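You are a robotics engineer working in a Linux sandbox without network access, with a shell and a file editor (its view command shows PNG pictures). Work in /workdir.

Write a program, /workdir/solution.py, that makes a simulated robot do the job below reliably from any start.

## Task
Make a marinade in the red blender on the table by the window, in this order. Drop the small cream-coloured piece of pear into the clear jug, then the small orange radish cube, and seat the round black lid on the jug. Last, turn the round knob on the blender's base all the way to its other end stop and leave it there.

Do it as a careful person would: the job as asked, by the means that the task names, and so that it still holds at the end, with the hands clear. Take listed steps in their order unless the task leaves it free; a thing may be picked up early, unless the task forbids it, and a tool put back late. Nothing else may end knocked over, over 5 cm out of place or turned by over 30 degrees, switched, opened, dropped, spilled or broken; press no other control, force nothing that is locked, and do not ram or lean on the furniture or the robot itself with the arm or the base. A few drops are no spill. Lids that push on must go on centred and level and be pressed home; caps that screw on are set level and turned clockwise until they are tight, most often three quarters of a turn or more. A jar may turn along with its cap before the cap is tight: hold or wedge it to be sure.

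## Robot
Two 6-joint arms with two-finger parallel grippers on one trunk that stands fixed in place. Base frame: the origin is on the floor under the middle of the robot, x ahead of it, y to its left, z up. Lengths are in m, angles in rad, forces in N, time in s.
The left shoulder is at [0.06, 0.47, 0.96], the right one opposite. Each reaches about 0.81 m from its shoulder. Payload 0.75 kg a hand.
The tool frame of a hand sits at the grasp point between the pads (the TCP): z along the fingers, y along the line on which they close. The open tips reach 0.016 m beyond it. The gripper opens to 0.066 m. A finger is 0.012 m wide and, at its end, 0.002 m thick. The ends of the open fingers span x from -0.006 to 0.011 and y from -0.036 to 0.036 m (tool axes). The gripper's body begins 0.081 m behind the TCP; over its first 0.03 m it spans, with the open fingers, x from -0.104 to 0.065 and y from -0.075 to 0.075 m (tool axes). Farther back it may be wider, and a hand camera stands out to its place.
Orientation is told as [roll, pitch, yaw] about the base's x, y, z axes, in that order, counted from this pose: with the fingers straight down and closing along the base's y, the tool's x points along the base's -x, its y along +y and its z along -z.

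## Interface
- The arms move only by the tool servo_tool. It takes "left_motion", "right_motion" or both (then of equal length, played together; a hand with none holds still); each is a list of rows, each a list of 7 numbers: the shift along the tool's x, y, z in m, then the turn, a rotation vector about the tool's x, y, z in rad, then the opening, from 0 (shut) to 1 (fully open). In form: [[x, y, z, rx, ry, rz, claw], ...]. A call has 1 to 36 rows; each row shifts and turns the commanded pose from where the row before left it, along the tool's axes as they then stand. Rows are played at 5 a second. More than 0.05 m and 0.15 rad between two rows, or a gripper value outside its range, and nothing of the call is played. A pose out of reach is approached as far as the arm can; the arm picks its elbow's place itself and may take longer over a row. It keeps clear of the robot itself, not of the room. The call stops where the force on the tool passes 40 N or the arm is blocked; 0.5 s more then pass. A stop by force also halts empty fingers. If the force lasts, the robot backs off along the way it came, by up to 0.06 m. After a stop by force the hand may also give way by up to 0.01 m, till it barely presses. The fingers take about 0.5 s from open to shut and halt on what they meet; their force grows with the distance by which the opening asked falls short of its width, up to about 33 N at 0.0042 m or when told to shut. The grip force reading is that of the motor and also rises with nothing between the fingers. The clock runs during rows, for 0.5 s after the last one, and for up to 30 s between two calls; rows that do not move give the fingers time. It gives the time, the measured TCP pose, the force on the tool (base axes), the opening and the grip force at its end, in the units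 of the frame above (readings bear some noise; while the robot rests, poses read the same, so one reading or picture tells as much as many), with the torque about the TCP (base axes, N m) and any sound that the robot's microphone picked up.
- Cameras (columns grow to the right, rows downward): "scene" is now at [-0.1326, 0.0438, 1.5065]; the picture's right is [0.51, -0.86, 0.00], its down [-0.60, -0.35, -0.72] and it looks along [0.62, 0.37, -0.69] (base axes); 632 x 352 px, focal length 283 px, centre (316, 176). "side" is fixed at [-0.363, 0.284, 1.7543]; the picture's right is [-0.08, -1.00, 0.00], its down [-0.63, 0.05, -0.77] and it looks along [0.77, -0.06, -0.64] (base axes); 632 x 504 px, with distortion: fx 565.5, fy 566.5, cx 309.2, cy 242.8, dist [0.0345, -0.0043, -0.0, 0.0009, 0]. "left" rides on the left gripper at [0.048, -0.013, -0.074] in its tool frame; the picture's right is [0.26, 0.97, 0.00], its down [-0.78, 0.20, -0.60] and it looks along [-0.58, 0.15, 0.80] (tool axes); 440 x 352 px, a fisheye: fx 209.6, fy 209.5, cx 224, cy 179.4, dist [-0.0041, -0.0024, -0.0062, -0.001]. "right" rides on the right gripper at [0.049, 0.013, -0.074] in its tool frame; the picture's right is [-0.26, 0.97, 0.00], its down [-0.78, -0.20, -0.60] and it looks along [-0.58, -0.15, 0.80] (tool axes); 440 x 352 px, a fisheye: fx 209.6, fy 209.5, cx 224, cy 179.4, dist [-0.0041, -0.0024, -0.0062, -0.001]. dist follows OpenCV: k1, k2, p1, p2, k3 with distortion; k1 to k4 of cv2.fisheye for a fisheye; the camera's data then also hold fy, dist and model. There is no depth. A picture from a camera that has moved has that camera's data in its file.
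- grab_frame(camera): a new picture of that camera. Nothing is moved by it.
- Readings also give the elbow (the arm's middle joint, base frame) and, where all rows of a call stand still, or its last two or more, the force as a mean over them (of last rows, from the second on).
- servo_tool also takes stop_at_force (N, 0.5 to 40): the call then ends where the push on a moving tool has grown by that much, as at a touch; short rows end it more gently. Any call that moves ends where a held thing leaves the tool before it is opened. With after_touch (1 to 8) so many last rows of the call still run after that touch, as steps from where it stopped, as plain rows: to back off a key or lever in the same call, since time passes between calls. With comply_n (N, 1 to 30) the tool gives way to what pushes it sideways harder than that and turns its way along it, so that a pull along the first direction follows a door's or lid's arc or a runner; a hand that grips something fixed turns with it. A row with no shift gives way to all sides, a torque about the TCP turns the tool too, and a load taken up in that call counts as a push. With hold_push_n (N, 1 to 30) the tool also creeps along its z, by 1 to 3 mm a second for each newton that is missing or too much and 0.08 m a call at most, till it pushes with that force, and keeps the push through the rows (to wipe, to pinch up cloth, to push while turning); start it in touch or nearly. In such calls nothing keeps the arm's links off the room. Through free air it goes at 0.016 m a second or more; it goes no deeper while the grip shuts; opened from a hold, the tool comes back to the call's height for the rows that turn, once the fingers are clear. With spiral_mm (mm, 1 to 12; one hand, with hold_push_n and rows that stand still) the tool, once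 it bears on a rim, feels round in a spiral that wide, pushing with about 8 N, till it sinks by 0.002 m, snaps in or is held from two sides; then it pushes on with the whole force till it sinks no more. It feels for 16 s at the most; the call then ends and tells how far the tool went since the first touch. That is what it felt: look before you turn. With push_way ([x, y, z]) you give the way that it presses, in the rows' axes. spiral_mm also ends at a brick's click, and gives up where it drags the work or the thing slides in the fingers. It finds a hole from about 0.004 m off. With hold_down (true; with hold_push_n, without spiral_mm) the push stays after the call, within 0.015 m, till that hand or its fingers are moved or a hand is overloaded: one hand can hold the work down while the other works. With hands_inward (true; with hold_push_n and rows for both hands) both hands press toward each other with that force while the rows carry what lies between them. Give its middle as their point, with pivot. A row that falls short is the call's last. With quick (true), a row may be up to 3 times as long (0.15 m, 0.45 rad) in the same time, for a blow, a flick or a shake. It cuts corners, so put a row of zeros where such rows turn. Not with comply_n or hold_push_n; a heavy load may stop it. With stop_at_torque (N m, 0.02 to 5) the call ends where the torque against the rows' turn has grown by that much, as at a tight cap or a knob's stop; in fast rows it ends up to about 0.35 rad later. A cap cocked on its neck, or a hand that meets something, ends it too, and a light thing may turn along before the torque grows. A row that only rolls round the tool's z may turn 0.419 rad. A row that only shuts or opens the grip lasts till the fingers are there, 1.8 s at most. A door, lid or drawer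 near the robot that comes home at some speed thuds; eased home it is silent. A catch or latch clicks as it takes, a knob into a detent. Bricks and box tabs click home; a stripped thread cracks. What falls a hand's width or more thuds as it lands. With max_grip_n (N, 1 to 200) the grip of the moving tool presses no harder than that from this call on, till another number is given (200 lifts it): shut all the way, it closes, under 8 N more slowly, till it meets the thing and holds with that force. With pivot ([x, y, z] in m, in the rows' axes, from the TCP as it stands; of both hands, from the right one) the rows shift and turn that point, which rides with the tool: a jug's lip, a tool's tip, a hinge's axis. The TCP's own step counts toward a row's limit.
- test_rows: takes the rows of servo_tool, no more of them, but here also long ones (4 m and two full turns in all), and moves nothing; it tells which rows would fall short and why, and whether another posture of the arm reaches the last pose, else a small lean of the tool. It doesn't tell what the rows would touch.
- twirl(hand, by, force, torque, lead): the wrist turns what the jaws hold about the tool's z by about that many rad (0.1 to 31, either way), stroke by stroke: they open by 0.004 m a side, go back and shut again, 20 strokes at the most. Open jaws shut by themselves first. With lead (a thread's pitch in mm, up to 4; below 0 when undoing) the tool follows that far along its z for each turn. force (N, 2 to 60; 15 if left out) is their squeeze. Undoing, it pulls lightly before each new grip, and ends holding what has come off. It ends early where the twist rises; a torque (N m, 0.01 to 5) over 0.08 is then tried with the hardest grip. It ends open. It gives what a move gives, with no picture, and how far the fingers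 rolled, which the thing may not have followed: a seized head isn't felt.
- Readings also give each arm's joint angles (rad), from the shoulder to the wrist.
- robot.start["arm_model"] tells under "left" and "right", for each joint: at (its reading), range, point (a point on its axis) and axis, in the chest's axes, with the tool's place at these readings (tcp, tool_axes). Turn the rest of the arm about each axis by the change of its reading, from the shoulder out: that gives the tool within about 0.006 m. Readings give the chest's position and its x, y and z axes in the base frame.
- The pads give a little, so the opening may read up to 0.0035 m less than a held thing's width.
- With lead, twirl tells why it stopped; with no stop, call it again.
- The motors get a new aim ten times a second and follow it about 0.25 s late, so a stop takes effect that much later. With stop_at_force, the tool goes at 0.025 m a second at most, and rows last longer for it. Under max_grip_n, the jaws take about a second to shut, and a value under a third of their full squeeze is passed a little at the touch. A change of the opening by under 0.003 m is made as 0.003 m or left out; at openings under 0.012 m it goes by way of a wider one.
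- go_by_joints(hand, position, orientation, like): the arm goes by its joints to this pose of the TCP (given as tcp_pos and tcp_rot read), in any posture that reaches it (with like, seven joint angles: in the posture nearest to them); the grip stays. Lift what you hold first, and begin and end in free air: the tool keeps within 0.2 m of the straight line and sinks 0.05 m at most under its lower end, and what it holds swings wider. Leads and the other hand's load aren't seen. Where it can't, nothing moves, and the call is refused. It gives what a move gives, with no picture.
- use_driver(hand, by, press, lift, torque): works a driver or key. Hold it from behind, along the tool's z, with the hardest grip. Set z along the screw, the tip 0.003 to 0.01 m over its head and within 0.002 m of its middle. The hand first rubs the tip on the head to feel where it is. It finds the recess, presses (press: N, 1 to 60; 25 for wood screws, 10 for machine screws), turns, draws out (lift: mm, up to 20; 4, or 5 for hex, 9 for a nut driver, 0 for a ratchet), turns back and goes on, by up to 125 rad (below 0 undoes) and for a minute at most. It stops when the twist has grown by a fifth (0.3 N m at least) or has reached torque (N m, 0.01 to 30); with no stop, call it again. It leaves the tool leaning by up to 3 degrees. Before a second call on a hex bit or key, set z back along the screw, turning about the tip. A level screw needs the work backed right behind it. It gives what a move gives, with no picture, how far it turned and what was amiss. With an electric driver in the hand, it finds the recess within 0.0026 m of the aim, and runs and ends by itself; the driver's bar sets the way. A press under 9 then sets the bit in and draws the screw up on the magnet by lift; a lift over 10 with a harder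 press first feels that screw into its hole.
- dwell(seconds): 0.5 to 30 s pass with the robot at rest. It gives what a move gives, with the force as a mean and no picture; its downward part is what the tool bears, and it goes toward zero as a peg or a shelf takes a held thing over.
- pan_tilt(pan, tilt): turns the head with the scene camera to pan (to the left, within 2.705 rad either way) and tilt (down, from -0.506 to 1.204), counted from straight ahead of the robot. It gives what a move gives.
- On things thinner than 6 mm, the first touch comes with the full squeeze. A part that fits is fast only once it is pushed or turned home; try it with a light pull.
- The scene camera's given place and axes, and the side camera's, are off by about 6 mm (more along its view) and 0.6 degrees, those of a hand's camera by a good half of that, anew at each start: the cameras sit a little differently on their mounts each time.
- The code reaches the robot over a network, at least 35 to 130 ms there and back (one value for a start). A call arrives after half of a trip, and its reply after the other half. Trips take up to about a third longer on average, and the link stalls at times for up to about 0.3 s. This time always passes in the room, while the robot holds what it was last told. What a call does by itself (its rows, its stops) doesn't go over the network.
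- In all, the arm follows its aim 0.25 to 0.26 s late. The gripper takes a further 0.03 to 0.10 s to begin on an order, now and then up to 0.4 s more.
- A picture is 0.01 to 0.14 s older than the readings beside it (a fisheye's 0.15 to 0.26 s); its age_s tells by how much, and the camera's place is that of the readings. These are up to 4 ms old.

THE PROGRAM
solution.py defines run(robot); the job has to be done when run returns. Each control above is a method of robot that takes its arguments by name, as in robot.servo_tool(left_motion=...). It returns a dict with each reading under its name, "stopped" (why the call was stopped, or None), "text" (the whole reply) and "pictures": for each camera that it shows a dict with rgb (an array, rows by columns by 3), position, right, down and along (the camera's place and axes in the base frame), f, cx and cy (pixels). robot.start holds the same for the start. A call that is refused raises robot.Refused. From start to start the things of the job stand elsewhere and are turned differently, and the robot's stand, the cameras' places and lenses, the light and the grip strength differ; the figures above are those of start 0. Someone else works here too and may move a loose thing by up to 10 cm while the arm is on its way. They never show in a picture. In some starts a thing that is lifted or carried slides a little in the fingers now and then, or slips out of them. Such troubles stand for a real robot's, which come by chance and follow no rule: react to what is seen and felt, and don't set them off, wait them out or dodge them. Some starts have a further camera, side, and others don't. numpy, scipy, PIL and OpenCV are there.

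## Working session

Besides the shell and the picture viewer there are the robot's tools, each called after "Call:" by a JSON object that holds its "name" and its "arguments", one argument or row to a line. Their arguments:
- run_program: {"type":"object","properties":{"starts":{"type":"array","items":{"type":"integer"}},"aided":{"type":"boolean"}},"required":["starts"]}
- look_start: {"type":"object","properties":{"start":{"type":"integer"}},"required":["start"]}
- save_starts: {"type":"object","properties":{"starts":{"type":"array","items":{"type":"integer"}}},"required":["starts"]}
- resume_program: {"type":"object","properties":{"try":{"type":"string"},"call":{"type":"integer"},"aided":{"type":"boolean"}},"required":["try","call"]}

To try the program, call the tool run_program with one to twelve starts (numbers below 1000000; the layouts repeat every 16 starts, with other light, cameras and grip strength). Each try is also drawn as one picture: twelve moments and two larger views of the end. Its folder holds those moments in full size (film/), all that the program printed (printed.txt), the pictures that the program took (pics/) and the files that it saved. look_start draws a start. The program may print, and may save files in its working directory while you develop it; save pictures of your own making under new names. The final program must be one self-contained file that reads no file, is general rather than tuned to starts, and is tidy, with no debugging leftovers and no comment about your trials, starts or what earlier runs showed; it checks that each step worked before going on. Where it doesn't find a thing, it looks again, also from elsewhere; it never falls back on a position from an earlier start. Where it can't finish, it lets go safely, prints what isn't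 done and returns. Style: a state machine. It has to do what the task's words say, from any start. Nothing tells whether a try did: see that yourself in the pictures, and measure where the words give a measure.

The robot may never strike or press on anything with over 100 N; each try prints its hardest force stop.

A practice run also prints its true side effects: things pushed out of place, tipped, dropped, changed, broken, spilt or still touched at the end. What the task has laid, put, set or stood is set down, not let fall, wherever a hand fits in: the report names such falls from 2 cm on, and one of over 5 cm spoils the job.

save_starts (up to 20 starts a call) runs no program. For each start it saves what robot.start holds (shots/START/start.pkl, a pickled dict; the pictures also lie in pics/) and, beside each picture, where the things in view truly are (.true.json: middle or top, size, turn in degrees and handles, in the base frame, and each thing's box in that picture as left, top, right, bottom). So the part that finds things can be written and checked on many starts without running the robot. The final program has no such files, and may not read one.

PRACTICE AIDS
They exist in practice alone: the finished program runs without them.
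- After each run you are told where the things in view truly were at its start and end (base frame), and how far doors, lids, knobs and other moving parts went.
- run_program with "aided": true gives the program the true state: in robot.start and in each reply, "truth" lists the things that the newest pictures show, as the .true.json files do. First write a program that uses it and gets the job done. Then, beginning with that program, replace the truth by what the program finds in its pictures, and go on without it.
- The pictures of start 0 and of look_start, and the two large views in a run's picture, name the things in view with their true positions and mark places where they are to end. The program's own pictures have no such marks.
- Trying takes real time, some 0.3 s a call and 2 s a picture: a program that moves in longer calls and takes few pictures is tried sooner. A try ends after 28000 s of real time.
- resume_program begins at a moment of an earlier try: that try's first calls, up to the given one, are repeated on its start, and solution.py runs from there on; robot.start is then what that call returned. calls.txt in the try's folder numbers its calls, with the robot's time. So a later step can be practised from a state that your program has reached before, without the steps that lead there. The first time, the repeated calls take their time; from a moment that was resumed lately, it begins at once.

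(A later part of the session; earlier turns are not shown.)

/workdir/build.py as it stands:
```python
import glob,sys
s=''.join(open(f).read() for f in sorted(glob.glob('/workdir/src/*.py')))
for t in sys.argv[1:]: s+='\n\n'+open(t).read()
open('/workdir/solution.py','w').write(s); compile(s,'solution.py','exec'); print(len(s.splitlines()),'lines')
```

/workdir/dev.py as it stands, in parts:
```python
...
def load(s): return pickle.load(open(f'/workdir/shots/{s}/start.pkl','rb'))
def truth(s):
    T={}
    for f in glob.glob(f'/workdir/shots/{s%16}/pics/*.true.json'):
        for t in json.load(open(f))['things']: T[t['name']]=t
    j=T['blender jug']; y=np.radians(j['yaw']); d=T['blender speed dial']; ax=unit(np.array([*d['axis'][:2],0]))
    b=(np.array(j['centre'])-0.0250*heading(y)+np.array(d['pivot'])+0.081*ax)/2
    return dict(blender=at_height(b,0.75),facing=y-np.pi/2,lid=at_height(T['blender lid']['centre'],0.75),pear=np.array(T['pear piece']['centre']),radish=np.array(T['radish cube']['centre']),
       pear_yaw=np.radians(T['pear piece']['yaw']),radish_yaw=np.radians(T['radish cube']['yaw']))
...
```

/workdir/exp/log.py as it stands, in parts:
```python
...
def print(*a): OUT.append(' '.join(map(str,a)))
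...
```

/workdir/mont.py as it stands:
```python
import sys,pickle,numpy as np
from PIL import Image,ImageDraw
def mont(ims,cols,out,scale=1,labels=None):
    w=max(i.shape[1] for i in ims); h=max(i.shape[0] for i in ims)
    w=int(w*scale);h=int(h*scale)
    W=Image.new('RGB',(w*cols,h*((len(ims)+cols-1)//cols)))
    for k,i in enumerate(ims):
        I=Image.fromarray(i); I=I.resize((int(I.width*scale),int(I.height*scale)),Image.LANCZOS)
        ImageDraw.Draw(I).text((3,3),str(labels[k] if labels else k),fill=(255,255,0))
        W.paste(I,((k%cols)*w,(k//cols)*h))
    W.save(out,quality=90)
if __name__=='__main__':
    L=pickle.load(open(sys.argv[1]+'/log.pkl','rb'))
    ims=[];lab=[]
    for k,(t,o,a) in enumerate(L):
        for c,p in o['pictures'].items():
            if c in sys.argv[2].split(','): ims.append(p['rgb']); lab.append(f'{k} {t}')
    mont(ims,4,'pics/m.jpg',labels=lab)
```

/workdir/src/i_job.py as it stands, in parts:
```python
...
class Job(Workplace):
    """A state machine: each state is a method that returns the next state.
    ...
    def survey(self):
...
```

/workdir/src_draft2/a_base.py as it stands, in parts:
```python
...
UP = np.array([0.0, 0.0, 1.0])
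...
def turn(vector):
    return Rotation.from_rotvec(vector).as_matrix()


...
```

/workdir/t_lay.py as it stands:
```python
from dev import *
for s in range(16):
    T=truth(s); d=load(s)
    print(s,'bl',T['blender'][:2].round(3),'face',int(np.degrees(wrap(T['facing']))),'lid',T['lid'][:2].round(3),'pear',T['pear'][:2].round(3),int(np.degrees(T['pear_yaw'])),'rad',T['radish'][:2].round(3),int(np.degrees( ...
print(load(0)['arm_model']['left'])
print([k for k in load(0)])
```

```bash
cd /workdir; grep -h "heard" runs/020_*/log.txt | sed 's/.*heard/heard/' | sort | uniq -c; cat runs/020_start32/log.txt | sed -n 17,70p; grep -h -B3 -A4 "^recover" runs/020_start17/log.txt runs/020_start34/log.txt
```

```text
     28 heard: click
     24 heard: thud
drop_piece [radish] t101 v16 c64 left
   ~ 103.3 heard: thud
   warmth n261 33.9
find [lid] t103 v19 c69 left
   see lid at [341.1, 324.5] [(0.93, [4.3, 2.7])]
pick_lid [lid] t111 v21 c74 left
   lidfit 2 [-1.8, 1.5, -1.4] lean 2.4 0.43
   press short [0.1, -1.1, 1.5] F [-7.7, 2.4, 11.7]
   grip 0.05 tilt 45
   !! stopped servo_tool stopped in row 6 (left hand): the held thing left the tool; the commanded pose is now the measured one 130.7
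pick_lid: the left hand has lost what it held
recover [lid] t131 v23 c88 left
   lidfit 1 [-3.4, -0.8, -5.7] lean 1.5 0.16
find [lid] t140 v24 c94 left
   see lid at [344.3, 324.9] [(0.89, [3.2, 2.5])]
pick_lid [lid] t144 v26 c98 left
   lidfit 2 [-1.5, 1.8, -1.4] lean 2.5 0.48
   press short [2.7, -1.0, 1.7] F [-6.9, 4.8, 11.0]
   grip 0.05 tilt 46
carry_lid [lid] t159 v28 c108 left
align_lid [lid] t168 v29 c111 left
   in hand: rel mouth [-0.6, 1.3, 30.3] lean [ 0.3 -0.2] held [31.0, -0.0, 30.2] tilt 45.7 elbow 1.07
   in hand: rel mouth [1.5, -0.8, 8.9] lean [0.1 0.2] held [31.0, 0.4, 33.6] tilt 45.4 elbow 1.16
   lidfit 2 [3.1, 0.6, 1.1] lean 0.4 0.67
press_lid [lid] t182 v36 c128 left
   press short [-1.6, 0.3, 2.7] F [16.5, -11.4, 9.5]
   press short [-0.6, -0.4, 14.0] F [7.9, -4.8, 18.7]
   in hand: rel mouth [-0.9, -3.2, -12.9] lean [-2.3  1.4] held [31.0, 0.4, 33.6] tilt 45.4 elbow 1.32
check_lid [lid] t194 v37 c138 left
   lidfit 2 [4.9, 0.5, -0.0] lean 1.3 0.58
reach_dial [dial] t199 v40 c144 left
   unregistered 41 left read_dial
   dial -4 clarity 0.69
   unregistered 43 left read_dial
   dial -2 clarity 0.64
turn_dial [dial] t223 v44 c160 left
   grip 0.0324 tilt 66
   ~ 232.8 heard: click
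   dial 68 clarity 0.72
turn_dial [dial] t236 v45 c166 left
   ~ 245.7 heard: click
   grip 0.0327 tilt 66
   ~ 255.8 heard: click
   dial 121 clarity 0.79
check_dial [dial] t258 v46 c175 left
   dial 121 clarity 0.56
finish [] t265 v48 c182 left
The job is done.
cpu 24 calls 184 blender ([500.3, 136.7], np.float64(185.2))
   see lid at [540.1, 320.6] [(0.85, [5.2, 1.9])]
pick_lid [lid] t85 v21 c59 left
   lidfit 2 [8.7, -7.7, -5.3] lean 3.0 0.15
recover [lid] t91 v23 c64 left
   lidfit 1 [-4.1, -0.6, -11.3] lean 3.2 0.17
find [lid] t103 v24 c72 left
   see lid at [462.9, 298.0] [(0.96, [1.5, 0.6])]
pick_lid [lid] t110 v26 c78 left
--
   see lid at [478.0, 308.9] [(0.91, [3.1, 2.7])]
pick_lid [lid] t94 v21 c60 left
   lidfit 2 [2.3, 2.1, 1.7] lean 10.2 0.24
recover [lid] t103 v23 c67 left
   lidfit 1 [-1.9, -6.1, -9.1] lean 12.1 0.29
find [lid] t112 v24 c73 left
   see lid at [528.3, 317.3] [(0.86, [4.9, 1.6])]
pick_lid [lid] t118 v26 c78 left
```

View /workdir/runs/020_start32/film.png

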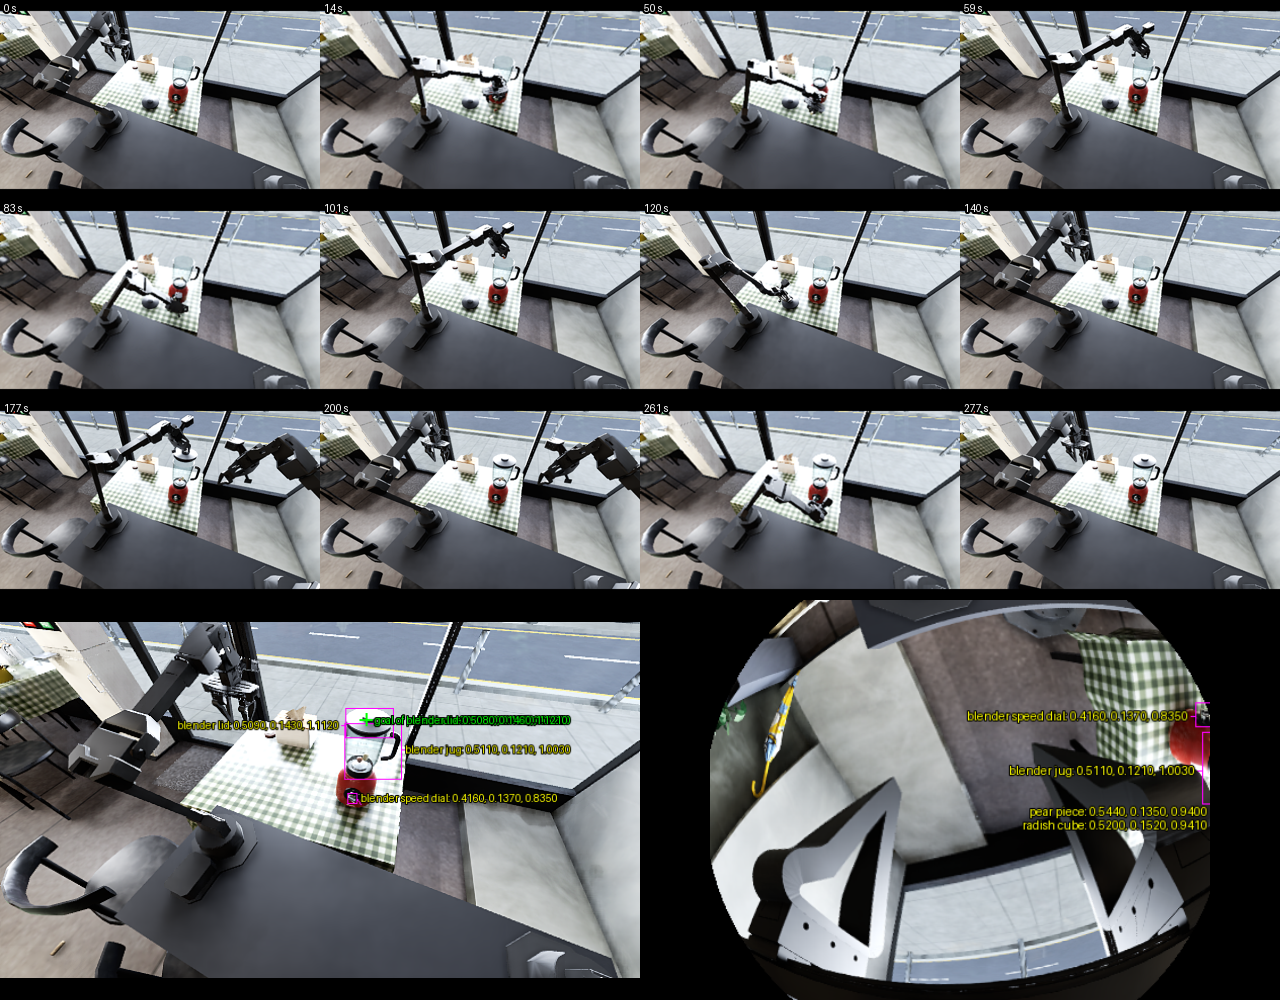

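```bash
cd /workdir && cat > t_u.py <<'EOF'
import pickle,glob,sys
for d in sorted(glob.glob('runs/%s_*'%sys.argv[1])):
    L,_=pickle.load(open(d+'/log.pkl','rb'))
    out=[];dial=0
    for e in L:
        T=e['truth'] or []
        T=T if isinstance(T,list) else T.get('things',T)
        g={t['name']:t for t in T}
        if 'blender speed dial' in g: dial=[v for k,v in g['blender speed dial'].items() if 'turn' in k or 'deg' in k]
        if 'blender drive' in g: out.append((round(e['time']),dial,[v for k,v in g['blender drive'].items() if 'turn' in k or 'deg' in k]))
    print(d,len(out),out[-2:])
EOF
python3 t_u.py 019 2>&1 | cut -c1-260; cat dev.py | head -60
```

```text
runs/019_start1 2 [(21, [], []), (21, [], [])]
runs/019_start10 3 [(28, [], []), (28, [], [])]
runs/019_start11 2 [(20, [], []), (20, [], [])]
runs/019_start12 4 [(30, [], []), (30, [], [])]
runs/019_start13 5 [(32, [], []), (32, [], [])]
runs/019_start14 3 [(22, [], []), (22, [], [])]
runs/019_start15 2 [(6, [], []), (10, [], [])]
runs/019_start19 3 [(28, [], []), (28, [], [])]
runs/019_start22 1 [(12, [], [])]
runs/019_start23 12 [(234, [], []), (234, [], [])]
runs/019_start24 52 [(248, [], []), (248, [], [])]
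runs/019_start9 53 [(327, [], []), (327, [], [])]
import glob,pickle,json,sys,time
for _f in sorted(glob.glob('/workdir/src/*.py')): exec(compile(open(_f).read(),_f,'exec'))
np.set_printoptions(precision=4,suppress=True,linewidth=200)
from mont import mont
def load(s): return pickle.load(open(f'/workdir/shots/{s}/start.pkl','rb'))
def truth(s):
    T={}
    for f in glob.glob(f'/workdir/shots/{s%16}/pics/*.true.json'):
        for t in json.load(open(f))['things']: T[t['name']]=t
    j=T['blender jug']; y=np.radians(j['yaw']); d=T['blender speed dial']; ax=unit(np.array([*d['axis'][:2],0]))
    b=(np.array(j['centre'])-0.0250*heading(y)+np.array(d['pivot'])+0.081*ax)/2
    return dict(blender=at_height(b,0.75),facing=y-np.pi/2,lid=at_height(T['blender lid']['centre'],0.75),pear=np.array(T['pear piece']['centre']),radish=np.array(T['radish cube']['centre']),
       pear_yaw=np.radians(T['pear piece']['yaw']),radish_yaw=np.radians(T['radish cube']['yaw']))
FIX=np.diag([0.012]*3+[0.008]*3)**2
HCOV=np.diag([0.06]*3+[0.012]*3)**2
def u8(a): return np.clip(a,0,255).astype(np.uint8)
def crop(v,P,r,size=300,pts=None,img=None,col=(0,255,255)):
    c=v.project(P); k=size/(2*r/v.pixel_size(P))
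    M=np.array([[k,0,size/2-k*c[0]],[0,k,size/2-k*c[1]]])
    im=u8(cv2.warpAffine(v.rgb if img is None else img,M,(size,size),flags=cv2.INTER_CUBIC))
    if im.ndim==2: im=np.dstack([im]*3)
    im=np.ascontiguousarray(im)
    if pts is not None:
        for u in (v.project(pts)-c)*k+size/2: cv2.circle(im,(int(u[0]*16),int(u[1]*16)),16,col,-1,cv2.LINE_AA,4)
    return im
def reg(s,names=('scene','side')):
    d=load(s); T=truth(s); V={n:View(p) for n,p in d['pictures'].items()}
    cl=Cloth.find(V['scene'],(T['blender']+T['lid'])/2); out={}
    for n in names:
        f=cl.register(V[n],FIX*2 if n in('scene','side') else HCOV)
        if f is not None: out[n]=f[0]
    return cl,out,T
def mkview(rgb,d):
    v=View.__new__(View); v.__dict__.update(d); v.rgb=rgb.astype(np.float32); v.open=np.zeros(rgb.shape[:2],np.float32); v.open[2:-2,2:-2]=1
    if v.fisheye: r,c=np.indices(v.open.shape); v.open*=np.hypot(c-v.centre[0],r-v.centre[1])<1.02*v.focal[0]
    return v
def runlog(r):
    L,c,T=pickle.load(open(f'{r}/log.pkl','rb')); cl=Cloth.__new__(Cloth); cl.__dict__.update(c)
    return [(t,st,mkview(rgb,d)) for t,st,rgb,d,raw in L],cl,T
def hidefing(v,st):
    q=(st['reading']+st['errors'][:6]+st['errors'][6:12]*st['slack'])[None]
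    c,r=body_balls(st['side'],q,tool_balls(st['width'])); v.hide_balls(c[0,:12]+st['errors'][12:15],r[:12])
def data():
    for n,(c,out,T) in pickle.load(open('/workdir/data.pkl','rb')).items():
        cl=Cloth.__new__(Cloth); cl.__dict__.update(c); V={}
        for t,rgb,op,d in out: V[t]=mkview(rgb,d); V[t].open=op.astype(np.float32)
        yield n,cl,V,truth(n)
def joblog(r):
    L,c=pickle.load(open(f'/workdir/runs/{r}/log.pkl','rb')); cl=Cloth.__new__(Cloth); cl.__dict__.update(c)
    for e in L:
        if e['rgb'].ndim<3: e['rgb']=cv2.imdecode(e['rgb'],1); e['open']=np.unpackbits(e['open'])[:e['rgb'][...,0].size].reshape(e['rgb'].shape[:2])
        e['v']=mkview(e['rgb'],e['view']); e['v'].open=e['open'].astype(np.float32)
    return L,cl
def masked(v): return u8(v.rgb*(0.55+0.45*v.open[...,None])+(1-v.open[...,None])*(0,0,50))
```

```bash
cd /workdir && cat > exp/drive.py <<'EOF'
def run(robot):
    class Spy:
        start=robot.start; Refused=robot.Refused
        def __getattr__(s,n):
            def g(**k):
                o=getattr(robot,n)(**k)
                T=o.get('truth') or []
                for t in (T if isinstance(T,list) else T.get('things')):
                    if t['name']=='blender drive': print(n,k.get('camera'),{a:b for a,b in t.items() if a not in('centre','box','size','pivot','axis')})
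                return o
            return g
    Job(Spy()).survey()
EOF
python3 build.py exp/drive.py; tail -2 runs/020_start32/calls.txt | cut -c1-150
```

```text
1827 lines
183 275.7 s servo_tool
184 276.9 s servo_tool
```

Call:
{"name": "resume_program", "arguments": {
  "try": "020_start32",
  "call": 184,
  "aided": true
}}

```text
start 32: the program ran to its end; ended at 303 s after 17 calls; force stops 0; side effects: none; picture: runs/021_start32/film.png
truly, at the start (base frame, m): pear piece middle [0.291, 0.122, 0.759], turned -16.0 degrees; blender jug middle [0.511, 0.121, 1.003], turned -85.0 degrees; radish cube middle [0.362, 0.113, 0.76], turned 23.0 degrees; blender lid middle [0.354, 0.336, 0.769], turned 72.0 degrees; blender speed dial middle [0.416, 0.137, 0.835], turned to 0.0 degrees (shut 0.0, open 120.0)
truly, at the end (base frame, m): pear piece middle [0.544, 0.135, 0.94], turned 167.0 degrees; blender jug middle [0.511, 0.121, 1.003], turned -84.0 degrees; radish cube middle [0.52, 0.152, 0.941], turned 9.0 degrees; blender lid middle [0.509, 0.143, 1.112], turned 67.0 degrees; blender speed dial middle [0.416, 0.137, 0.835], turned to 120.0 degrees (shut 0.0, open 120.0); blender drive middle [0.508, 0.146, 0.896], turned to 180469.0 degrees (shut 0.0, open 180.0); blender middle [0.508, 0.146, 0.825], turned -84.0 degrees
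truly, parts that move: blender speed dial turns from 0 (shut) to 120 (open) degrees: 0 at the start, 0 to 120 on the way, 120 at the end; blender drive turns from 0 (shut) to 180 (open) degrees: 0 at the start, 0 to 180469 on the way, 180469 at the end
servo_tool None {'name': 'blender drive', 'moves': 'turns', 'now': 123109.0, 'shut_open': [0.0, 180.0]}
servo_tool None {'name': 'blender drive', 'moves': 'turns', 'now': 126619.0, 'shut_open': [0.0, 180.0]}
servo_tool None {'name': 'blender drive', 'moves': 'turns', 'now': 130129.0, 'shut_open': [0.0, 180.0]}
servo_tool None {'name': 'blender drive', 'moves': 'turns', 'now': 133609.0, 'shut_open': [0.0, 180.0]}
servo_tool None {'name': 'blender drive', 'moves': 'turns', 'now': 135859.0, 'shut_open': [0.0, 180.0]}
grab_frame left {'name': 'blender drive', 'moves': 'turns', 'now': 180409.0, 'shut_open': [0.0, 180.0]}
```

```bash
cd /workdir; python3 build.py exp/log.py; python3 - <<'EOF'
from dev import *
for s in range(16):
    T=truth(s); b=T['blender']; R=turn(-T['facing']*UP)
    print(s,'blender',b[:2].round(2),'facing %.0f'%(np.degrees(T['facing'])%360),*[(k,T[k][:2].round(2).tolist(),(R@(T[k]-b))[:2].round(2).tolist()) for k in('pear','radish','lid')])
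EOF
wc -l fake.py t_lay.py; head -30 fake.py
```

```text
1892 lines
0 blender [0.51 0.15] facing 185 ('pear', [0.29, 0.12], [0.22, 0.01]) ('radish', [0.36, 0.11], [0.15, 0.02]) ('lid', [0.35, 0.34], [0.14, -0.2])
1 blender [0.57 0.03] facing 175 ('pear', [0.36, 0.14], [0.22, -0.09]) ('radish', [0.34, -0.04], [0.23, 0.09]) ('lid', [0.54, 0.32], [0.06, -0.28])
2 blender [0.52 0.11] facing 177 ('pear', [0.29, 0.18], [0.23, -0.06]) ('radish', [0.35, 0.07], [0.16, 0.04]) ('lid', [0.49, 0.3], [0.03, -0.2])
3 blender [0.46 0.1 ] facing 179 ('pear', [0.33, 0.14], [0.13, -0.04]) ('radish', [0.34, -0.05], [0.12, 0.15]) ('lid', [0.37, 0.34], [0.1, -0.24])
4 blender [0.46 0.08] facing 173 ('pear', [0.31, 0.13], [0.15, -0.03]) ('radish', [0.33, 0.08], [0.13, 0.01]) ('lid', [0.4, 0.32], [0.08, -0.24])
5 blender [0.46 0.12] facing 187 ('pear', [0.3, 0.12], [0.16, -0.02]) ('radish', [0.3, -0.03], [0.19, 0.13]) ('lid', [0.32, 0.34], [0.12, -0.23])
6 blender [ 0.6  -0.12] facing 133 ('pear', [0.47, -0.01], [0.17, 0.02]) ('radish', [0.53, 0.03], [0.15, -0.06]) ('lid', [0.66, 0.15], [0.16, -0.23])
7 blender [0.58 0.1 ] facing 180 ('pear', [0.3, 0.08], [0.29, 0.02]) ('radish', [0.36, -0.04], [0.23, 0.13]) ('lid', [0.34, 0.3], [0.25, -0.2])
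8 blender [0.52 0.23] facing 187 ('pear', [0.26, 0.28], [0.25, -0.08]) ('radish', [0.35, 0.03], [0.19, 0.18]) ('lid', [0.41, 0.53], [0.07, -0.31])
9 blender [0.55 0.17] facing 186 ('pear', [0.35, 0.14], [0.21, 0.01]) ('radish', [0.37, -0.04], [0.21, 0.2]) ('lid', [0.31, 0.36], [0.22, -0.21])
10 blender [0.55 0.11] facing 178 ('pear', [0.36, -0.0], [0.19, 0.12]) ('radish', [0.4, 0.18], [0.15, -0.07]) ('lid', [0.36, 0.32], [0.19, -0.2])
11 blender [0.5 0.1] facing 178 ('pear', [0.27, 0.04], [0.23, 0.07]) ('radish', [0.31, -0.09], [0.19, 0.2]) ('lid', [0.41, 0.43], [0.1, -0.33])
12 blender [0.43 0.5 ] facing 186 ('pear', [0.26, 0.51], [0.17, -0.02]) ('radish', [0.29, 0.4], [0.15, 0.09]) ('lid', [0.28, 0.81], [0.12, -0.32])
13 blender [0.43 0.13] facing 179 ('pear', [0.31, 0.18], [0.12, -0.05]) ('radish', [0.3, 0.0], [0.13, 0.13]) ('lid', [0.36, 0.41], [0.08, -0.27])
14 blender [0.47 0.13] facing 182 ('pear', [0.29, 0.06], [0.18, 0.07]) ('radish', [0.36, 0.03], [0.11, 0.1]) ('lid', [0.47, 0.35], [-0.01, -0.22])
15 blender [ 0.46 -0.57] facing 85 ('pear', [0.48, -0.32], [0.25, 0.01]) ('radish', [0.39, -0.3], [0.26, 0.1]) ('lid', [0.72, -0.43], [0.16, -0.24])
  27 fake.py
   6 t_lay.py
  33 total
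# kinematic stand-in for the robot, for planner tests
import sys; from dev import *
import types
class Fake:
    class Refused(Exception): pass
    def __init__(s,n):
        s.start=load(n); s.start['truth']=list({t['name']:t for f in glob.glob(f'/workdir/shots/{n%16}/pics/*.true.json') for t in json.load(open(f))['things']}.values())
        s.o=dict(s.start); s.q={}; s.t=0
        for h in ('left','right'):
            m=-1 if h=='left' else 1; s.q[h]=np.array(s.o[h+'_joint angles'])[[0,1,3,4,5,6]]*(m,1,1,m,1,m)
    def out(s):
        for h,q in s.q.items():
            m=-1 if h=='left' else 1; p,R=forward(h,q)[:2]; a=q*(m,1,1,m,1,m)
            s.o[h+'_tcp_pos']=list(p); s.o[h+'_tcp_rot']=list(Rotation.from_matrix(R@FINGERS_DOWN).as_euler('xyz')); s.o[h+'_joint angles']=[a[0],a[1],0,*a[2:]]
        s.o['time']=round(s.t,1); return dict(s.o)
    def go_by_joints(s,**k): return s.out()
    def servo_tool(s,**k):
        for h in s.q:
            for r in k.get(h+'_motion',[]):
                p,R=forward(h,s.q[h])[:2]; s.q[h]=posture_near(h,p+R@r[:3],R@turn(r[3:6]),s.q[h]); s.t+=0.2
        return s.out()
    def grab_frame(s,camera):
        p=dict(s.start['pictures'][camera]); p['rgb']=p['rgb']*0; return dict(pictures={camera:p})
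if __name__=='__main__':
    import os; os.chdir('/tmp')
    ns={}; exec(open('/workdir/solution.py').read(),ns)
    for n in map(int,sys.argv[1:]): print('== start',n); ns['run'](Fake(n))
```

Call:
{"name": "run_program", "arguments": {
  "starts": [28,31,35,38,39,40,44,47,48,54,49,55]
}}

```text
start 28: the program ran to its end; ended at 1433 s after 525 calls; force stops 5, the hardest at 50 N; side effects: blender jug tipped; blender lid on the floor; blender jug was pushed out of place; blender was pushed out of place; blender jug was dropped, not set down; picture: runs/022_start28/film.png
truly, at the start (base frame, m): pear piece middle [0.265, 0.507, 0.759], turned 8.0 degrees; blender jug middle [0.434, 0.48, 1.003], turned -84.0 degrees; radish cube middle [0.292, 0.398, 0.76], turned -161.0 degrees; blender lid middle [0.28, 0.807, 0.769], turned 28.0 degrees; blender speed dial middle [0.339, 0.495, 0.835], turned to 0.0 degrees (shut 0.0, open 120.0); blender middle [0.431, 0.505, 0.825], turned -84.0 degrees
truly, at the end (base frame, m): pear piece middle [0.646, 0.461, 0.765], turned -162.0 degrees; blender jug middle [0.655, 0.417, 0.802], turned -125.0 degrees; radish cube middle [0.662, 0.437, 0.764], turned 54.0 degrees; blender lid middle [1.236, -0.203, 0.019], turned 176.0 degrees; blender speed dial middle [0.336, 0.568, 0.835], turned to 0.0 degrees (shut 0.0, open 120.0); blender middle [0.428, 0.559, 0.825], turned -96.0 degrees
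truly, parts that move: blender speed dial turns from 0 (shut) to 120 (open) degrees: 0 at the start, 0 to 0 on the way, 0 at the end; blender drive turns from 0 (shut) to 180 (open) degrees: 0 at the start, -5.8 to 0 on the way, -5.8 at the end
S f p c d f p c d f P recover f P C A R K r t recover r t recover r t recover r t recover r t recover r t recover r recover r t recover r t recover recover r give_up F
pick_lid: the fingers have missed the lid's handle
turn_dial: the fingers have missed the knob
turn_dial: the fingers have missed the knob
turn_dial: the fingers have missed the knob
turn_dial: the fingers have missed the knob
turn_dial: the fingers have missed the knob
turn_dial: the fingers have missed the knob
   !! stopped servo_tool stopped in row 10 (left hand): the arm was blocked; the commanded pose is now the mea
   !! stopped servo_tool stopped in row 14 (left hand): the arm was blocked; the commanded pose is now the mea
reach_dial: the left arm was stopped: stopped in row 14 (left hand): the arm was blocked; the commanded pose i
   !! stopped servo_tool stopped in row 4 (left hand): the force on the tool passed its limit at 40 N (the rea
   !! refused go_by_joints it found no way there; nothing moved
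turn_dial: the fingers have missed the knob
turn_dial: the fingers have missed the knob
   !! stopped servo_tool stopped in row 4 (left hand): the force on the tool passed its limit at 50 N (the rea
   !! stopped servo_tool stopped in row 2 (left hand): the force on the tool passed its limit at 48 N (the rea
recover: the left arm was stopped: stopped in row 2 (left hand): the force on the tool passed its limit at 48 
   !! stopped servo_tool stopped in row 3 (left hand): the force on the tool passed its limit at 50 N (the rea
   !! refused go_by_joints it found no way there; nothing moved
   !! stopped servo_tool stopped in row 3 (left hand): the force on the tool passed its limit at 45 N (the rea
reach_dial: the left arm was stopped: stopped in row 3 (left hand): the force on the tool passed its limit at 
   !! refused go_by_joints it found no way there; nothing moved
Not done: turn the knob to its other end stop

start 31: the program ran to its end; ended at 256 s after 167 calls; force stops 0; side effects: none; picture: runs/022_start31/film.png
truly, at the start (base frame, m): pear piece middle [0.476, -0.32, 0.759], turned 166.0 degrees; blender jug middle [0.435, -0.571, 1.003], turned 175.0 degrees; radish cube middle [0.387, -0.304, 0.76], turned 160.0 degrees; blender lid middle [0.715, -0.434, 0.769], turned 87.0 degrees; blender speed dial middle [0.467, -0.48, 0.835], turned to 0.0 degrees (shut 0.0, open 120.0); blender middle [0.46, -0.573, 0.825], turned 175.0 degrees
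truly, at the end (base frame, m): pear piece middle [0.481, -0.591, 0.937], turned 172.0 degrees; blender jug middle [0.435, -0.571, 1.003], turned 176.0 degrees; radish cube middle [0.445, -0.545, 0.936], turned 101.0 degrees; blender lid middle [0.461, -0.573, 1.112], turned 85.0 degrees; blender speed dial middle [0.466, -0.48, 0.835], turned to 120.0 degrees (shut 0.0, open 120.0); blender drive middle [0.46, -0.572, 0.896], turned to 112526.2 degrees (shut 0.0, open 180.0)
truly, parts that move: blender speed dial turns from 0 (shut) to 120 (open) degrees: 0 at the start, 0 to 120 on the way, 120 at the end; blender drive turns from 0 (shut) to 180 (open) degrees: 0 at the start, 0 to 112526 on the way, 112526 at the end
S f p c d f p c d f P C A R K r t t t t k F
The job is done.

start 35: the program ran to its end; ended at 262 s after 164 calls; force stops 0; side effects: none; picture: runs/022_start35/film.png
truly, at the start (base frame, m): pear piece middle [0.329, 0.139, 0.759], turned -96.0 degrees; blender jug middle [0.458, 0.071, 1.003], turned -91.0 degrees; radish cube middle [0.336, -0.052, 0.76], turned -120.0 degrees; blender lid middle [0.366, 0.342, 0.769], turned -28.0 degrees; blender speed dial middle [0.365, 0.097, 0.835], turned to 0.0 degrees (shut 0.0, open 120.0)
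truly, at the end (base frame, m): pear piece middle [0.487, 0.078, 0.937], turned -118.0 degrees; blender jug middle [0.457, 0.071, 1.003], turned -91.0 degrees; radish cube middle [0.471, 0.129, 0.941], turned -47.0 degrees; blender lid middle [0.46, 0.096, 1.112], turned -52.0 degrees; blender speed dial middle [0.365, 0.098, 0.835], turned to 120.0 degrees (shut 0.0, open 120.0)
truly, parts that move: blender speed dial turns from 0 (shut) to 120 (open) degrees: 0 at the start, 0 to 120 on the way, 120 at the end; blender drive turns from 0 (shut) to 180 (open) degrees: 0 at the start, 0 to 0 on the way, 0 at the end
S f p f p c d f p c d f P C A R K r t t k F
The job is done.

start 38: the program ran to its end; ended at 410 s after 244 calls; force stops 0; side effects: none; picture: runs/022_start38/film.png
truly, at the start (base frame, m): pear piece middle [0.469, -0.013, 0.759], turned -15.0 degrees; blender jug middle [0.579, -0.14, 1.003], turned -137.0 degrees; radish cube middle [0.534, 0.026, 0.76], turned 9.0 degrees; blender lid middle [0.658, 0.151, 0.769], turned -65.0 degrees; blender speed dial middle [0.535, -0.055, 0.835], turned to 0.0 degrees (shut 0.0, open 120.0)
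truly, at the end (base frame, m): pear piece middle [0.604, -0.089, 0.935], turned 165.0 degrees; blender jug middle [0.579, -0.139, 1.003], turned -136.0 degrees; radish cube middle [0.584, -0.113, 0.941], turned 15.0 degrees; blender lid middle [0.594, -0.12, 1.112], turned -109.0 degrees; blender speed dial middle [0.534, -0.055, 0.835], turned to 120.0 degrees (shut 0.0, open 120.0)
truly, parts that move: blender speed dial turns from 0 (shut) to 120 (open) degrees: 0 at the start, 0 to 120 on the way, 120 at the end; blender drive turns from 0 (shut) to 180 (open) degrees: 0 at the start, 0 to 181295 on the way, 181295 at the end
S f p c d f p c d f P C hand_over f P C A R K r t t t t k F
The job is done.

start 39: the program ran to its end; ended at 245 s after 161 calls; force stops 0; side effects: none; picture: runs/022_start39/film.png
truly, at the start (base frame, m): pear piece middle [0.297, 0.079, 0.759], turned 81.0 degrees; blender jug middle [0.584, 0.075, 1.003], turned -90.0 degrees; radish cube middle [0.357, -0.035, 0.76], turned 63.0 degrees; blender lid middle [0.336, 0.303, 0.769], turned -7.0 degrees; blender speed dial middle [0.491, 0.1, 0.835], turned to 0.0 degrees (shut 0.0, open 120.0)
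truly, at the end (base frame, m): pear piece middle [0.608, 0.12, 0.939], turned -114.0 degrees; blender jug middle [0.584, 0.075, 1.003], turned -90.0 degrees; radish cube middle [0.606, 0.088, 0.939], turned 61.0 degrees; blender lid middle [0.585, 0.101, 1.112], turned -10.0 degrees; blender speed dial middle [0.491, 0.1, 0.835], turned to 120.0 degrees (shut 0.0, open 120.0)
truly, parts that move: blender speed dial turns from 0 (shut) to 120 (open) degrees: 0 at the start, 0 to 120 on the way, 120 at the end; blender drive turns from 0 (shut) to 180 (open) degrees: 0 at the start, 0 to 0 on the way, 0 at the end
S f p c d f p c d f P C A R K r t t k F
The job is done.

start 40: the program ran to its end; ended at 225 s after 150 calls; force stops 0; side effects: none; picture: runs/022_start40/film.png
truly, at the start (base frame, m): pear piece middle [0.256, 0.281, 0.759], turned -82.0 degrees; blender jug middle [0.52, 0.206, 1.003], turned -83.0 degrees; radish cube middle [0.351, 0.026, 0.76], turned -39.0 degrees; blender lid middle [0.413, 0.534, 0.769], turned -54.0 degrees; blender speed dial middle [0.425, 0.219, 0.835], turned to 0.0 degrees (shut 0.0, open 120.0); blender drive middle [0.517, 0.23, 0.896], turned to 0.0 degrees (shut 0.0, open 180.0)
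truly, at the end (base frame, m): pear piece middle [0.551, 0.229, 0.935], turned -95.0 degrees; blender jug middle [0.52, 0.206, 1.003], turned -83.0 degrees; radish cube middle [0.529, 0.24, 0.941], turned -4.0 degrees; blender lid middle [0.52, 0.231, 1.112], turned -92.0 degrees; blender speed dial middle [0.425, 0.219, 0.835], turned to 120.0 degrees (shut 0.0, open 120.0); blender drive middle [0.517, 0.23, 0.896], turned to 94789.0 degrees (shut 0.0, open 180.0)
truly, parts that move: blender speed dial turns from 0 (shut) to 120 (open) degrees: 0 at the start, 0 to 120 on the way, 120 at the end; blender drive turns from 0 (shut) to 180 (open) degrees: 0 at the start, 0 to 94789 on the way, 94789 at the end; window table call bell button slides from 0 (shut) to 2 (open) mm: -0 at the start, -0 to -0 on the way, -0 at the end
S f p c d f p c d f P C A R K r t t k F
The job is done.

start 44: the program ran to its end; ended at 439 s after 235 calls; force stops 0; side effects: none; picture: runs/022_start44/film.png
truly, at the start (base frame, m): pear piece middle [0.265, 0.507, 0.759], turned 8.0 degrees; blender jug middle [0.434, 0.48, 1.003], turned -84.0 degrees; radish cube middle [0.292, 0.398, 0.76], turned -161.0 degrees; blender lid middle [0.28, 0.807, 0.769], turned 28.0 degrees; blender speed dial middle [0.339, 0.495, 0.835], turned to 0.0 degrees (shut 0.0, open 120.0); blender middle [0.431, 0.505, 0.825], turned -84.0 degrees
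truly, at the end (base frame, m): pear piece middle [0.466, 0.513, 0.937], turned 107.0 degrees; blender jug middle [0.433, 0.481, 1.003], turned -85.0 degrees; radish cube middle [0.452, 0.479, 0.939], turned -64.0 degrees; blender lid middle [0.43, 0.508, 1.112], turned -24.0 degrees; blender speed dial middle [0.338, 0.497, 0.835], turned to 120.0 degrees (shut 0.0, open 120.0); blender middle [0.43, 0.505, 0.825], turned -85.0 degrees
truly, parts that move: blender speed dial turns from 0 (shut) to 120 (open) degrees: 0 at the start, 0 to 120 on the way, 120 at the end; blender drive turns from 0 (shut) to 180 (open) degrees: 0 at the start, 0 to 0 on the way, 0 at the end; window table call bell button slides from 0 (shut) to 2 (open) mm: -0 at the start, -0 to -0 on the way, -0 at the end
S f p c d f p c d f P C A R K f r t t t k F
The job is done.

start 47: the program ran to its end; ended at 230 s after 156 calls; force stops 0; side effects: none; picture: runs/022_start47/film.png
truly, at the start (base frame, m): pear piece middle [0.476, -0.32, 0.759], turned 166.0 degrees; blender jug middle [0.435, -0.571, 1.003], turned 175.0 degrees; radish cube middle [0.387, -0.304, 0.76], turned 160.0 degrees; blender lid middle [0.715, -0.434, 0.769], turned 87.0 degrees; blender speed dial middle [0.467, -0.48, 0.835], turned to 0.0 degrees (shut 0.0, open 120.0); blender drive middle [0.46, -0.573, 0.896], turned to 0.0 degrees (shut 0.0, open 180.0); blender middle [0.46, -0.573, 0.825], turned 175.0 degrees
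truly, at the end (base frame, m): pear piece middle [0.492, -0.559, 0.936], turned 112.0 degrees; blender jug middle [0.435, -0.571, 1.003], turned 176.0 degrees; radish cube middle [0.467, -0.565, 0.943], turned 97.0 degrees; blender lid middle [0.459, -0.57, 1.112], turned 85.0 degrees; blender speed dial middle [0.467, -0.48, 0.835], turned to 120.0 degrees (shut 0.0, open 120.0); blender drive middle [0.46, -0.573, 0.896], turned to 97633.0 degrees (shut 0.0, open 180.0); blender middle [0.46, -0.573, 0.825], turned 176.0 degrees
truly, parts that move: blender speed dial turns from 0 (shut) to 120 (open) degrees: 0 at the start, 0 to 120 on the way, 120 at the end; blender drive turns from 0 (shut) to 180 (open) degrees: 0 at the start, 0 to 97633 on the way, 97633 at the end
S f p c d f p c d f P C A R K r t t t t k F
The job is done.

start 48: the program ran to its end; ended at 249 s after 165 calls; force stops 0; side effects: none; picture: runs/022_start48/film.png
truly, at the start (base frame, m): pear piece middle [0.291, 0.122, 0.759], turned -16.0 degrees; blender jug middle [0.511, 0.121, 1.003], turned -85.0 degrees; radish cube middle [0.362, 0.113, 0.76], turned 23.0 degrees; blender lid middle [0.354, 0.336, 0.769], turned 72.0 degrees; blender speed dial middle [0.416, 0.137, 0.835], turned to 0.0 degrees (shut 0.0, open 120.0)
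truly, at the end (base frame, m): pear piece middle [0.537, 0.138, 0.937], turned 45.0 degrees; blender jug middle [0.511, 0.121, 1.003], turned -84.0 degrees; radish cube middle [0.487, 0.17, 0.935], turned 145.0 degrees; blender lid middle [0.506, 0.147, 1.112], turned 65.0 degrees; blender speed dial middle [0.416, 0.135, 0.835], turned to 120.0 degrees (shut 0.0, open 120.0)
truly, parts that move: blender speed dial turns from 0 (shut) to 120 (open) degrees: 0 at the start, 0 to 120 on the way, 120 at the end; blender drive turns from 0 (shut) to 180 (open) degrees: 0 at the start, 0 to 0 on the way, 0 at the end
S f p c d f p c d f P C A R K r t t k F
The job is done.

start 54: the program ran to its end; ended at 376 s after 212 calls; force stops 0; side effects: none; picture: runs/022_start54/film.png
truly, at the start (base frame, m): pear piece middle [0.469, -0.013, 0.759], turned -15.0 degrees; blender jug middle [0.579, -0.14, 1.003], turned -137.0 degrees; radish cube middle [0.534, 0.026, 0.76], turned 9.0 degrees; blender lid middle [0.658, 0.151, 0.769], turned -65.0 degrees; blender speed dial middle [0.535, -0.055, 0.835], turned to 0.0 degrees (shut 0.0, open 120.0)
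truly, at the end (base frame, m): pear piece middle [0.627, -0.107, 0.941], turned -156.0 degrees; blender jug middle [0.579, -0.14, 1.003], turned -137.0 degrees; radish cube middle [0.576, -0.149, 0.938], turned -73.0 degrees; blender lid middle [0.598, -0.121, 1.112], turned -110.0 degrees; blender speed dial middle [0.534, -0.055, 0.835], turned to 120.0 degrees (shut 0.0, open 120.0)
truly, parts that move: blender speed dial turns from 0 (shut) to 120 (open) degrees: 0 at the start, 0 to 120 on the way, 120 at the end; blender drive turns from 0 (shut) to 180 (open) degrees: 0 at the start, 0 to 0 on the way, 0 at the end
S f p c d f p c d f P C hand_over f P C A R K r t t t t k F
The job is done.

start 49: the program ran to its end; ended at 237 s after 149 calls; force stops 0; side effects: none; picture: runs/022_start49/film.png
truly, at the start (base frame, m): pear piece middle [0.365, 0.144, 0.759], turned 101.0 degrees; blender jug middle [0.573, 0.006, 1.003], turned -95.0 degrees; radish cube middle [0.34, -0.041, 0.76], turned 114.0 degrees; blender lid middle [0.543, 0.317, 0.769], turned 179.0 degrees; blender speed dial middle [0.483, 0.038, 0.835], turned to 0.0 degrees (shut 0.0, open 120.0)
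truly, at the end (base frame, m): pear piece middle [0.575, 0.063, 0.942], turned -90.0 degrees; blender jug middle [0.573, 0.006, 1.003], turned -95.0 degrees; radish cube middle [0.606, 0.018, 0.936], turned 153.0 degrees; blender lid middle [0.573, 0.031, 1.112], turned 156.0 degrees; blender speed dial middle [0.483, 0.038, 0.835], turned to 120.0 degrees (shut 0.0, open 120.0)
truly, parts that move: blender speed dial turns from 0 (shut) to 120 (open) degrees: 0 at the start, 0 to 120 on the way, 120 at the end; blender drive turns from 0 (shut) to 180 (open) degrees: 0 at the start, 0 to 0 on the way, 0 at the end
S f p c d f p c d f P C A R K r t t k F
The job is done.

start 55: the program ran to its end; ended at 266 s after 174 calls; force stops 0; side effects: none; picture: runs/022_start55/film.png
truly, at the start (base frame, m): pear piece middle [0.297, 0.079, 0.759], turned 81.0 degrees; blender jug middle [0.584, 0.075, 1.003], turned -90.0 degrees; radish cube middle [0.357, -0.035, 0.76], turned 63.0 degrees; blender lid middle [0.336, 0.303, 0.769], turned -7.0 degrees; blender speed dial middle [0.491, 0.1, 0.835], turned to 0.0 degrees (shut 0.0, open 120.0)
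truly, at the end (base frame, m): pear piece middle [0.604, 0.124, 0.938], turned -132.0 degrees; blender jug middle [0.584, 0.075, 1.003], turned -90.0 degrees; radish cube middle [0.596, 0.094, 0.942], turned 44.0 degrees; blender lid middle [0.586, 0.101, 1.112], turned -18.0 degrees; blender speed dial middle [0.491, 0.1, 0.835], turned to 120.0 degrees (shut 0.0, open 120.0)
truly, parts that move: blender speed dial turns from 0 (shut) to 120 (open) degrees: 0 at the start, 0 to 120 on the way, 120 at the end; blender drive turns from 0 (shut) to 180 (open) degrees: 0 at the start, 0 to 0 on the way, 0 at the end
S f p c d f p c d f P C A R K r t t k F
The job is done.
```

```bash
cd /workdir; cut -c1-150 runs/022_start28/log.txt | sed -n 1,100p
```

```text
survey [pear] t0 v0 c0 None
find [pear] t26 v5 c12 left
   see pear at [263.4, 506.6] [(1.02, [-0.5, 0.5]), (1.02, [-0.5, 0.5])]
pick_piece [pear] t40 v7 c16 left
   see pear at [263.0, 507.1] [(1.04, [-1.2, -0.1]), (0.98, [-1.2, -0.1])]
   grip 0.0298 tilt 15
carry_piece [pear] t54 v8 c24 left
drop_piece [pear] t63 v9 c28 left
   ~ 65.3 heard: thud
   warmth n261 32.6
find [radish] t65 v12 c33 left
   see radish at [291.4, 400.2] [(0.93, [-1.3, -3.3]), (0.93, [-1.3, -3.3])]
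pick_piece [radish] t74 v14 c38 left
   see radish at [290.1, 396.9] [(0.96, [-0.5, 1.3]), (0.95, [-0.5, 1.3])]
   grip 0.0216 tilt 15
carry_piece [radish] t87 v15 c46 left
drop_piece [radish] t96 v16 c50 left
   ~ 98.9 heard: thud
   warmth n261 41.1
find [lid] t99 v19 c55 left
   see lid at [274.2, 811.1] [(0.92, [1.8, -5.2])]
pick_lid [lid] t105 v21 c59 left
   lidfit 2 [-0.3, -6.0, 3.3] lean 1.2 0.51
   press short [4.3, 6.7, 13.8] F [-1.1, -3.7, 35.8]
pick_lid: the fingers have missed the lid's handle
recover [lid] t120 v23 c70 left
   lidfit 1 [-6.8, 4.8, -6.0] lean 6.6 0.29
find [lid] t137 v24 c82 left
   see lid at [276.1, 805.9] [(0.92, [40.3, -30.6])]
   see lid at [316.3, 775.3] [(0.99, [-0.4, 0.8])]
pick_lid [lid] t147 v28 c93 left
   lidfit 2 [-0.3, -6.9, 4.4] lean 1.6 0.59
   press short [0.5, 0.7, 1.9] F [3.5, -0.4, 10.0]
   grip 0.0499 tilt 36
carry_lid [lid] t167 v30 c107 left
align_lid [lid] t177 v31 c112 left
   in hand: rel mouth [-0.8, 1.5, 30.1] lean [ 0.1 -0.5] held [26.3, -0.0, 35.2] tilt 35.6 elbow 1.62
   in hand: rel mouth [-0.3, 1.2, 11.8] lean [-0.  -0.5] held [26.3, -0.0, 35.2] tilt 35.6 elbow 1.70
   lidfit 2 [0.9, -1.1, 1.7] lean 0.2 0.43
press_lid [lid] t196 v38 c132 left
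   press short [-0.7, -0.2, 3.3] F [13.4, -0.5, 9.3]
   press short [-1.4, 0.1, 14.5] F [10.1, -1.7, 18.4]
   in hand: rel mouth [-1.1, 1.9, -12.1] lean [-2.6 -0.3] held [26.3, -0.0, 35.2] tilt 35.6 elbow 1.84
check_lid [lid] t208 v39 c142 left
   lidfit 2 [-2.5, -1.5, 3.0] lean 0.2 0.56
reach_dial [dial] t215 v42 c149 left
   dial 0 clarity 0.00
   dial 0 clarity 0.00
turn_dial [dial] t291 v46 c175 left
   grip 0.0 tilt 56
turn_dial: the fingers have missed the knob
recover [dial] t294 v46 c176 left
reach_dial [dial] t298 v46 c179 left
   dial 0 clarity 0.00
   dial 0 clarity 0.00
turn_dial [dial] t358 v50 c206 left
   grip 0.0 tilt 59
turn_dial: the fingers have missed the knob
recover [dial] t362 v50 c207 left
reach_dial [dial] t365 v50 c210 left
   dial 0 clarity 0.00
   dial 0 clarity 0.00
turn_dial [dial] t440 v54 c244 left
   grip 0.0 tilt 58
turn_dial: the fingers have missed the knob
recover [dial] t443 v54 c245 left
reach_dial [dial] t448 v54 c248 left
   dial -10 clarity 0.66
   dial 0 clarity 0.00
turn_dial [dial] t624 v58 c285 left
   grip 0.0 tilt 17
turn_dial: the fingers have missed the knob
recover [dial] t655 v58 c293 left
reach_dial [dial] t667 v58 c300 left
   dial 0 clarity 0.00
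   dial 0 clarity 0.00
turn_dial [dial] t754 v62 c332 left
   grip 0.0 tilt 33
turn_dial: the fingers have missed the knob
recover [dial] t757 v62 c333 left
reach_dial [dial] t762 v62 c336 left
   unregistered 63 left read_dial
   dial 0 clarity 0.00
   unregistered 65 left read_dial
   dial 0 clarity 0.00
turn_dial [dial] t920 v66 c371 left
   grip 0.0 tilt 71
turn_dial: the fingers have missed the knob
recover [dial] t923 v66 c372 left
reach_dial [dial] t928 v66 c375 left
   !! stopped servo_tool stopped in row 10 (left hand): the arm was blocked; the commanded pose is now the measured one 977.3
   !! stopped servo_tool stopped in row 14 (left hand): the arm was blocked; the commanded pose is now the measured one 989.8
reach_dial: the left arm was stopped: stopped in row 14 (left hand): the arm was blocked; the commanded pose is now the measured one
recover [dial] t990 v67 c393 left
reach_dial [dial] t992 v67 c395 left
   ~ 1028.4 heard: thud, thud, thud, thud
   unregistered 68 left read_dial
   dial 0 clarity 0.00
   !! stopped servo_tool stopped in row 4 (left hand): the force on the tool passed its limit at 40 N (the readings are from after the stop); the comm
   !! refused go_by_joints it found no way there; nothing moved
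```

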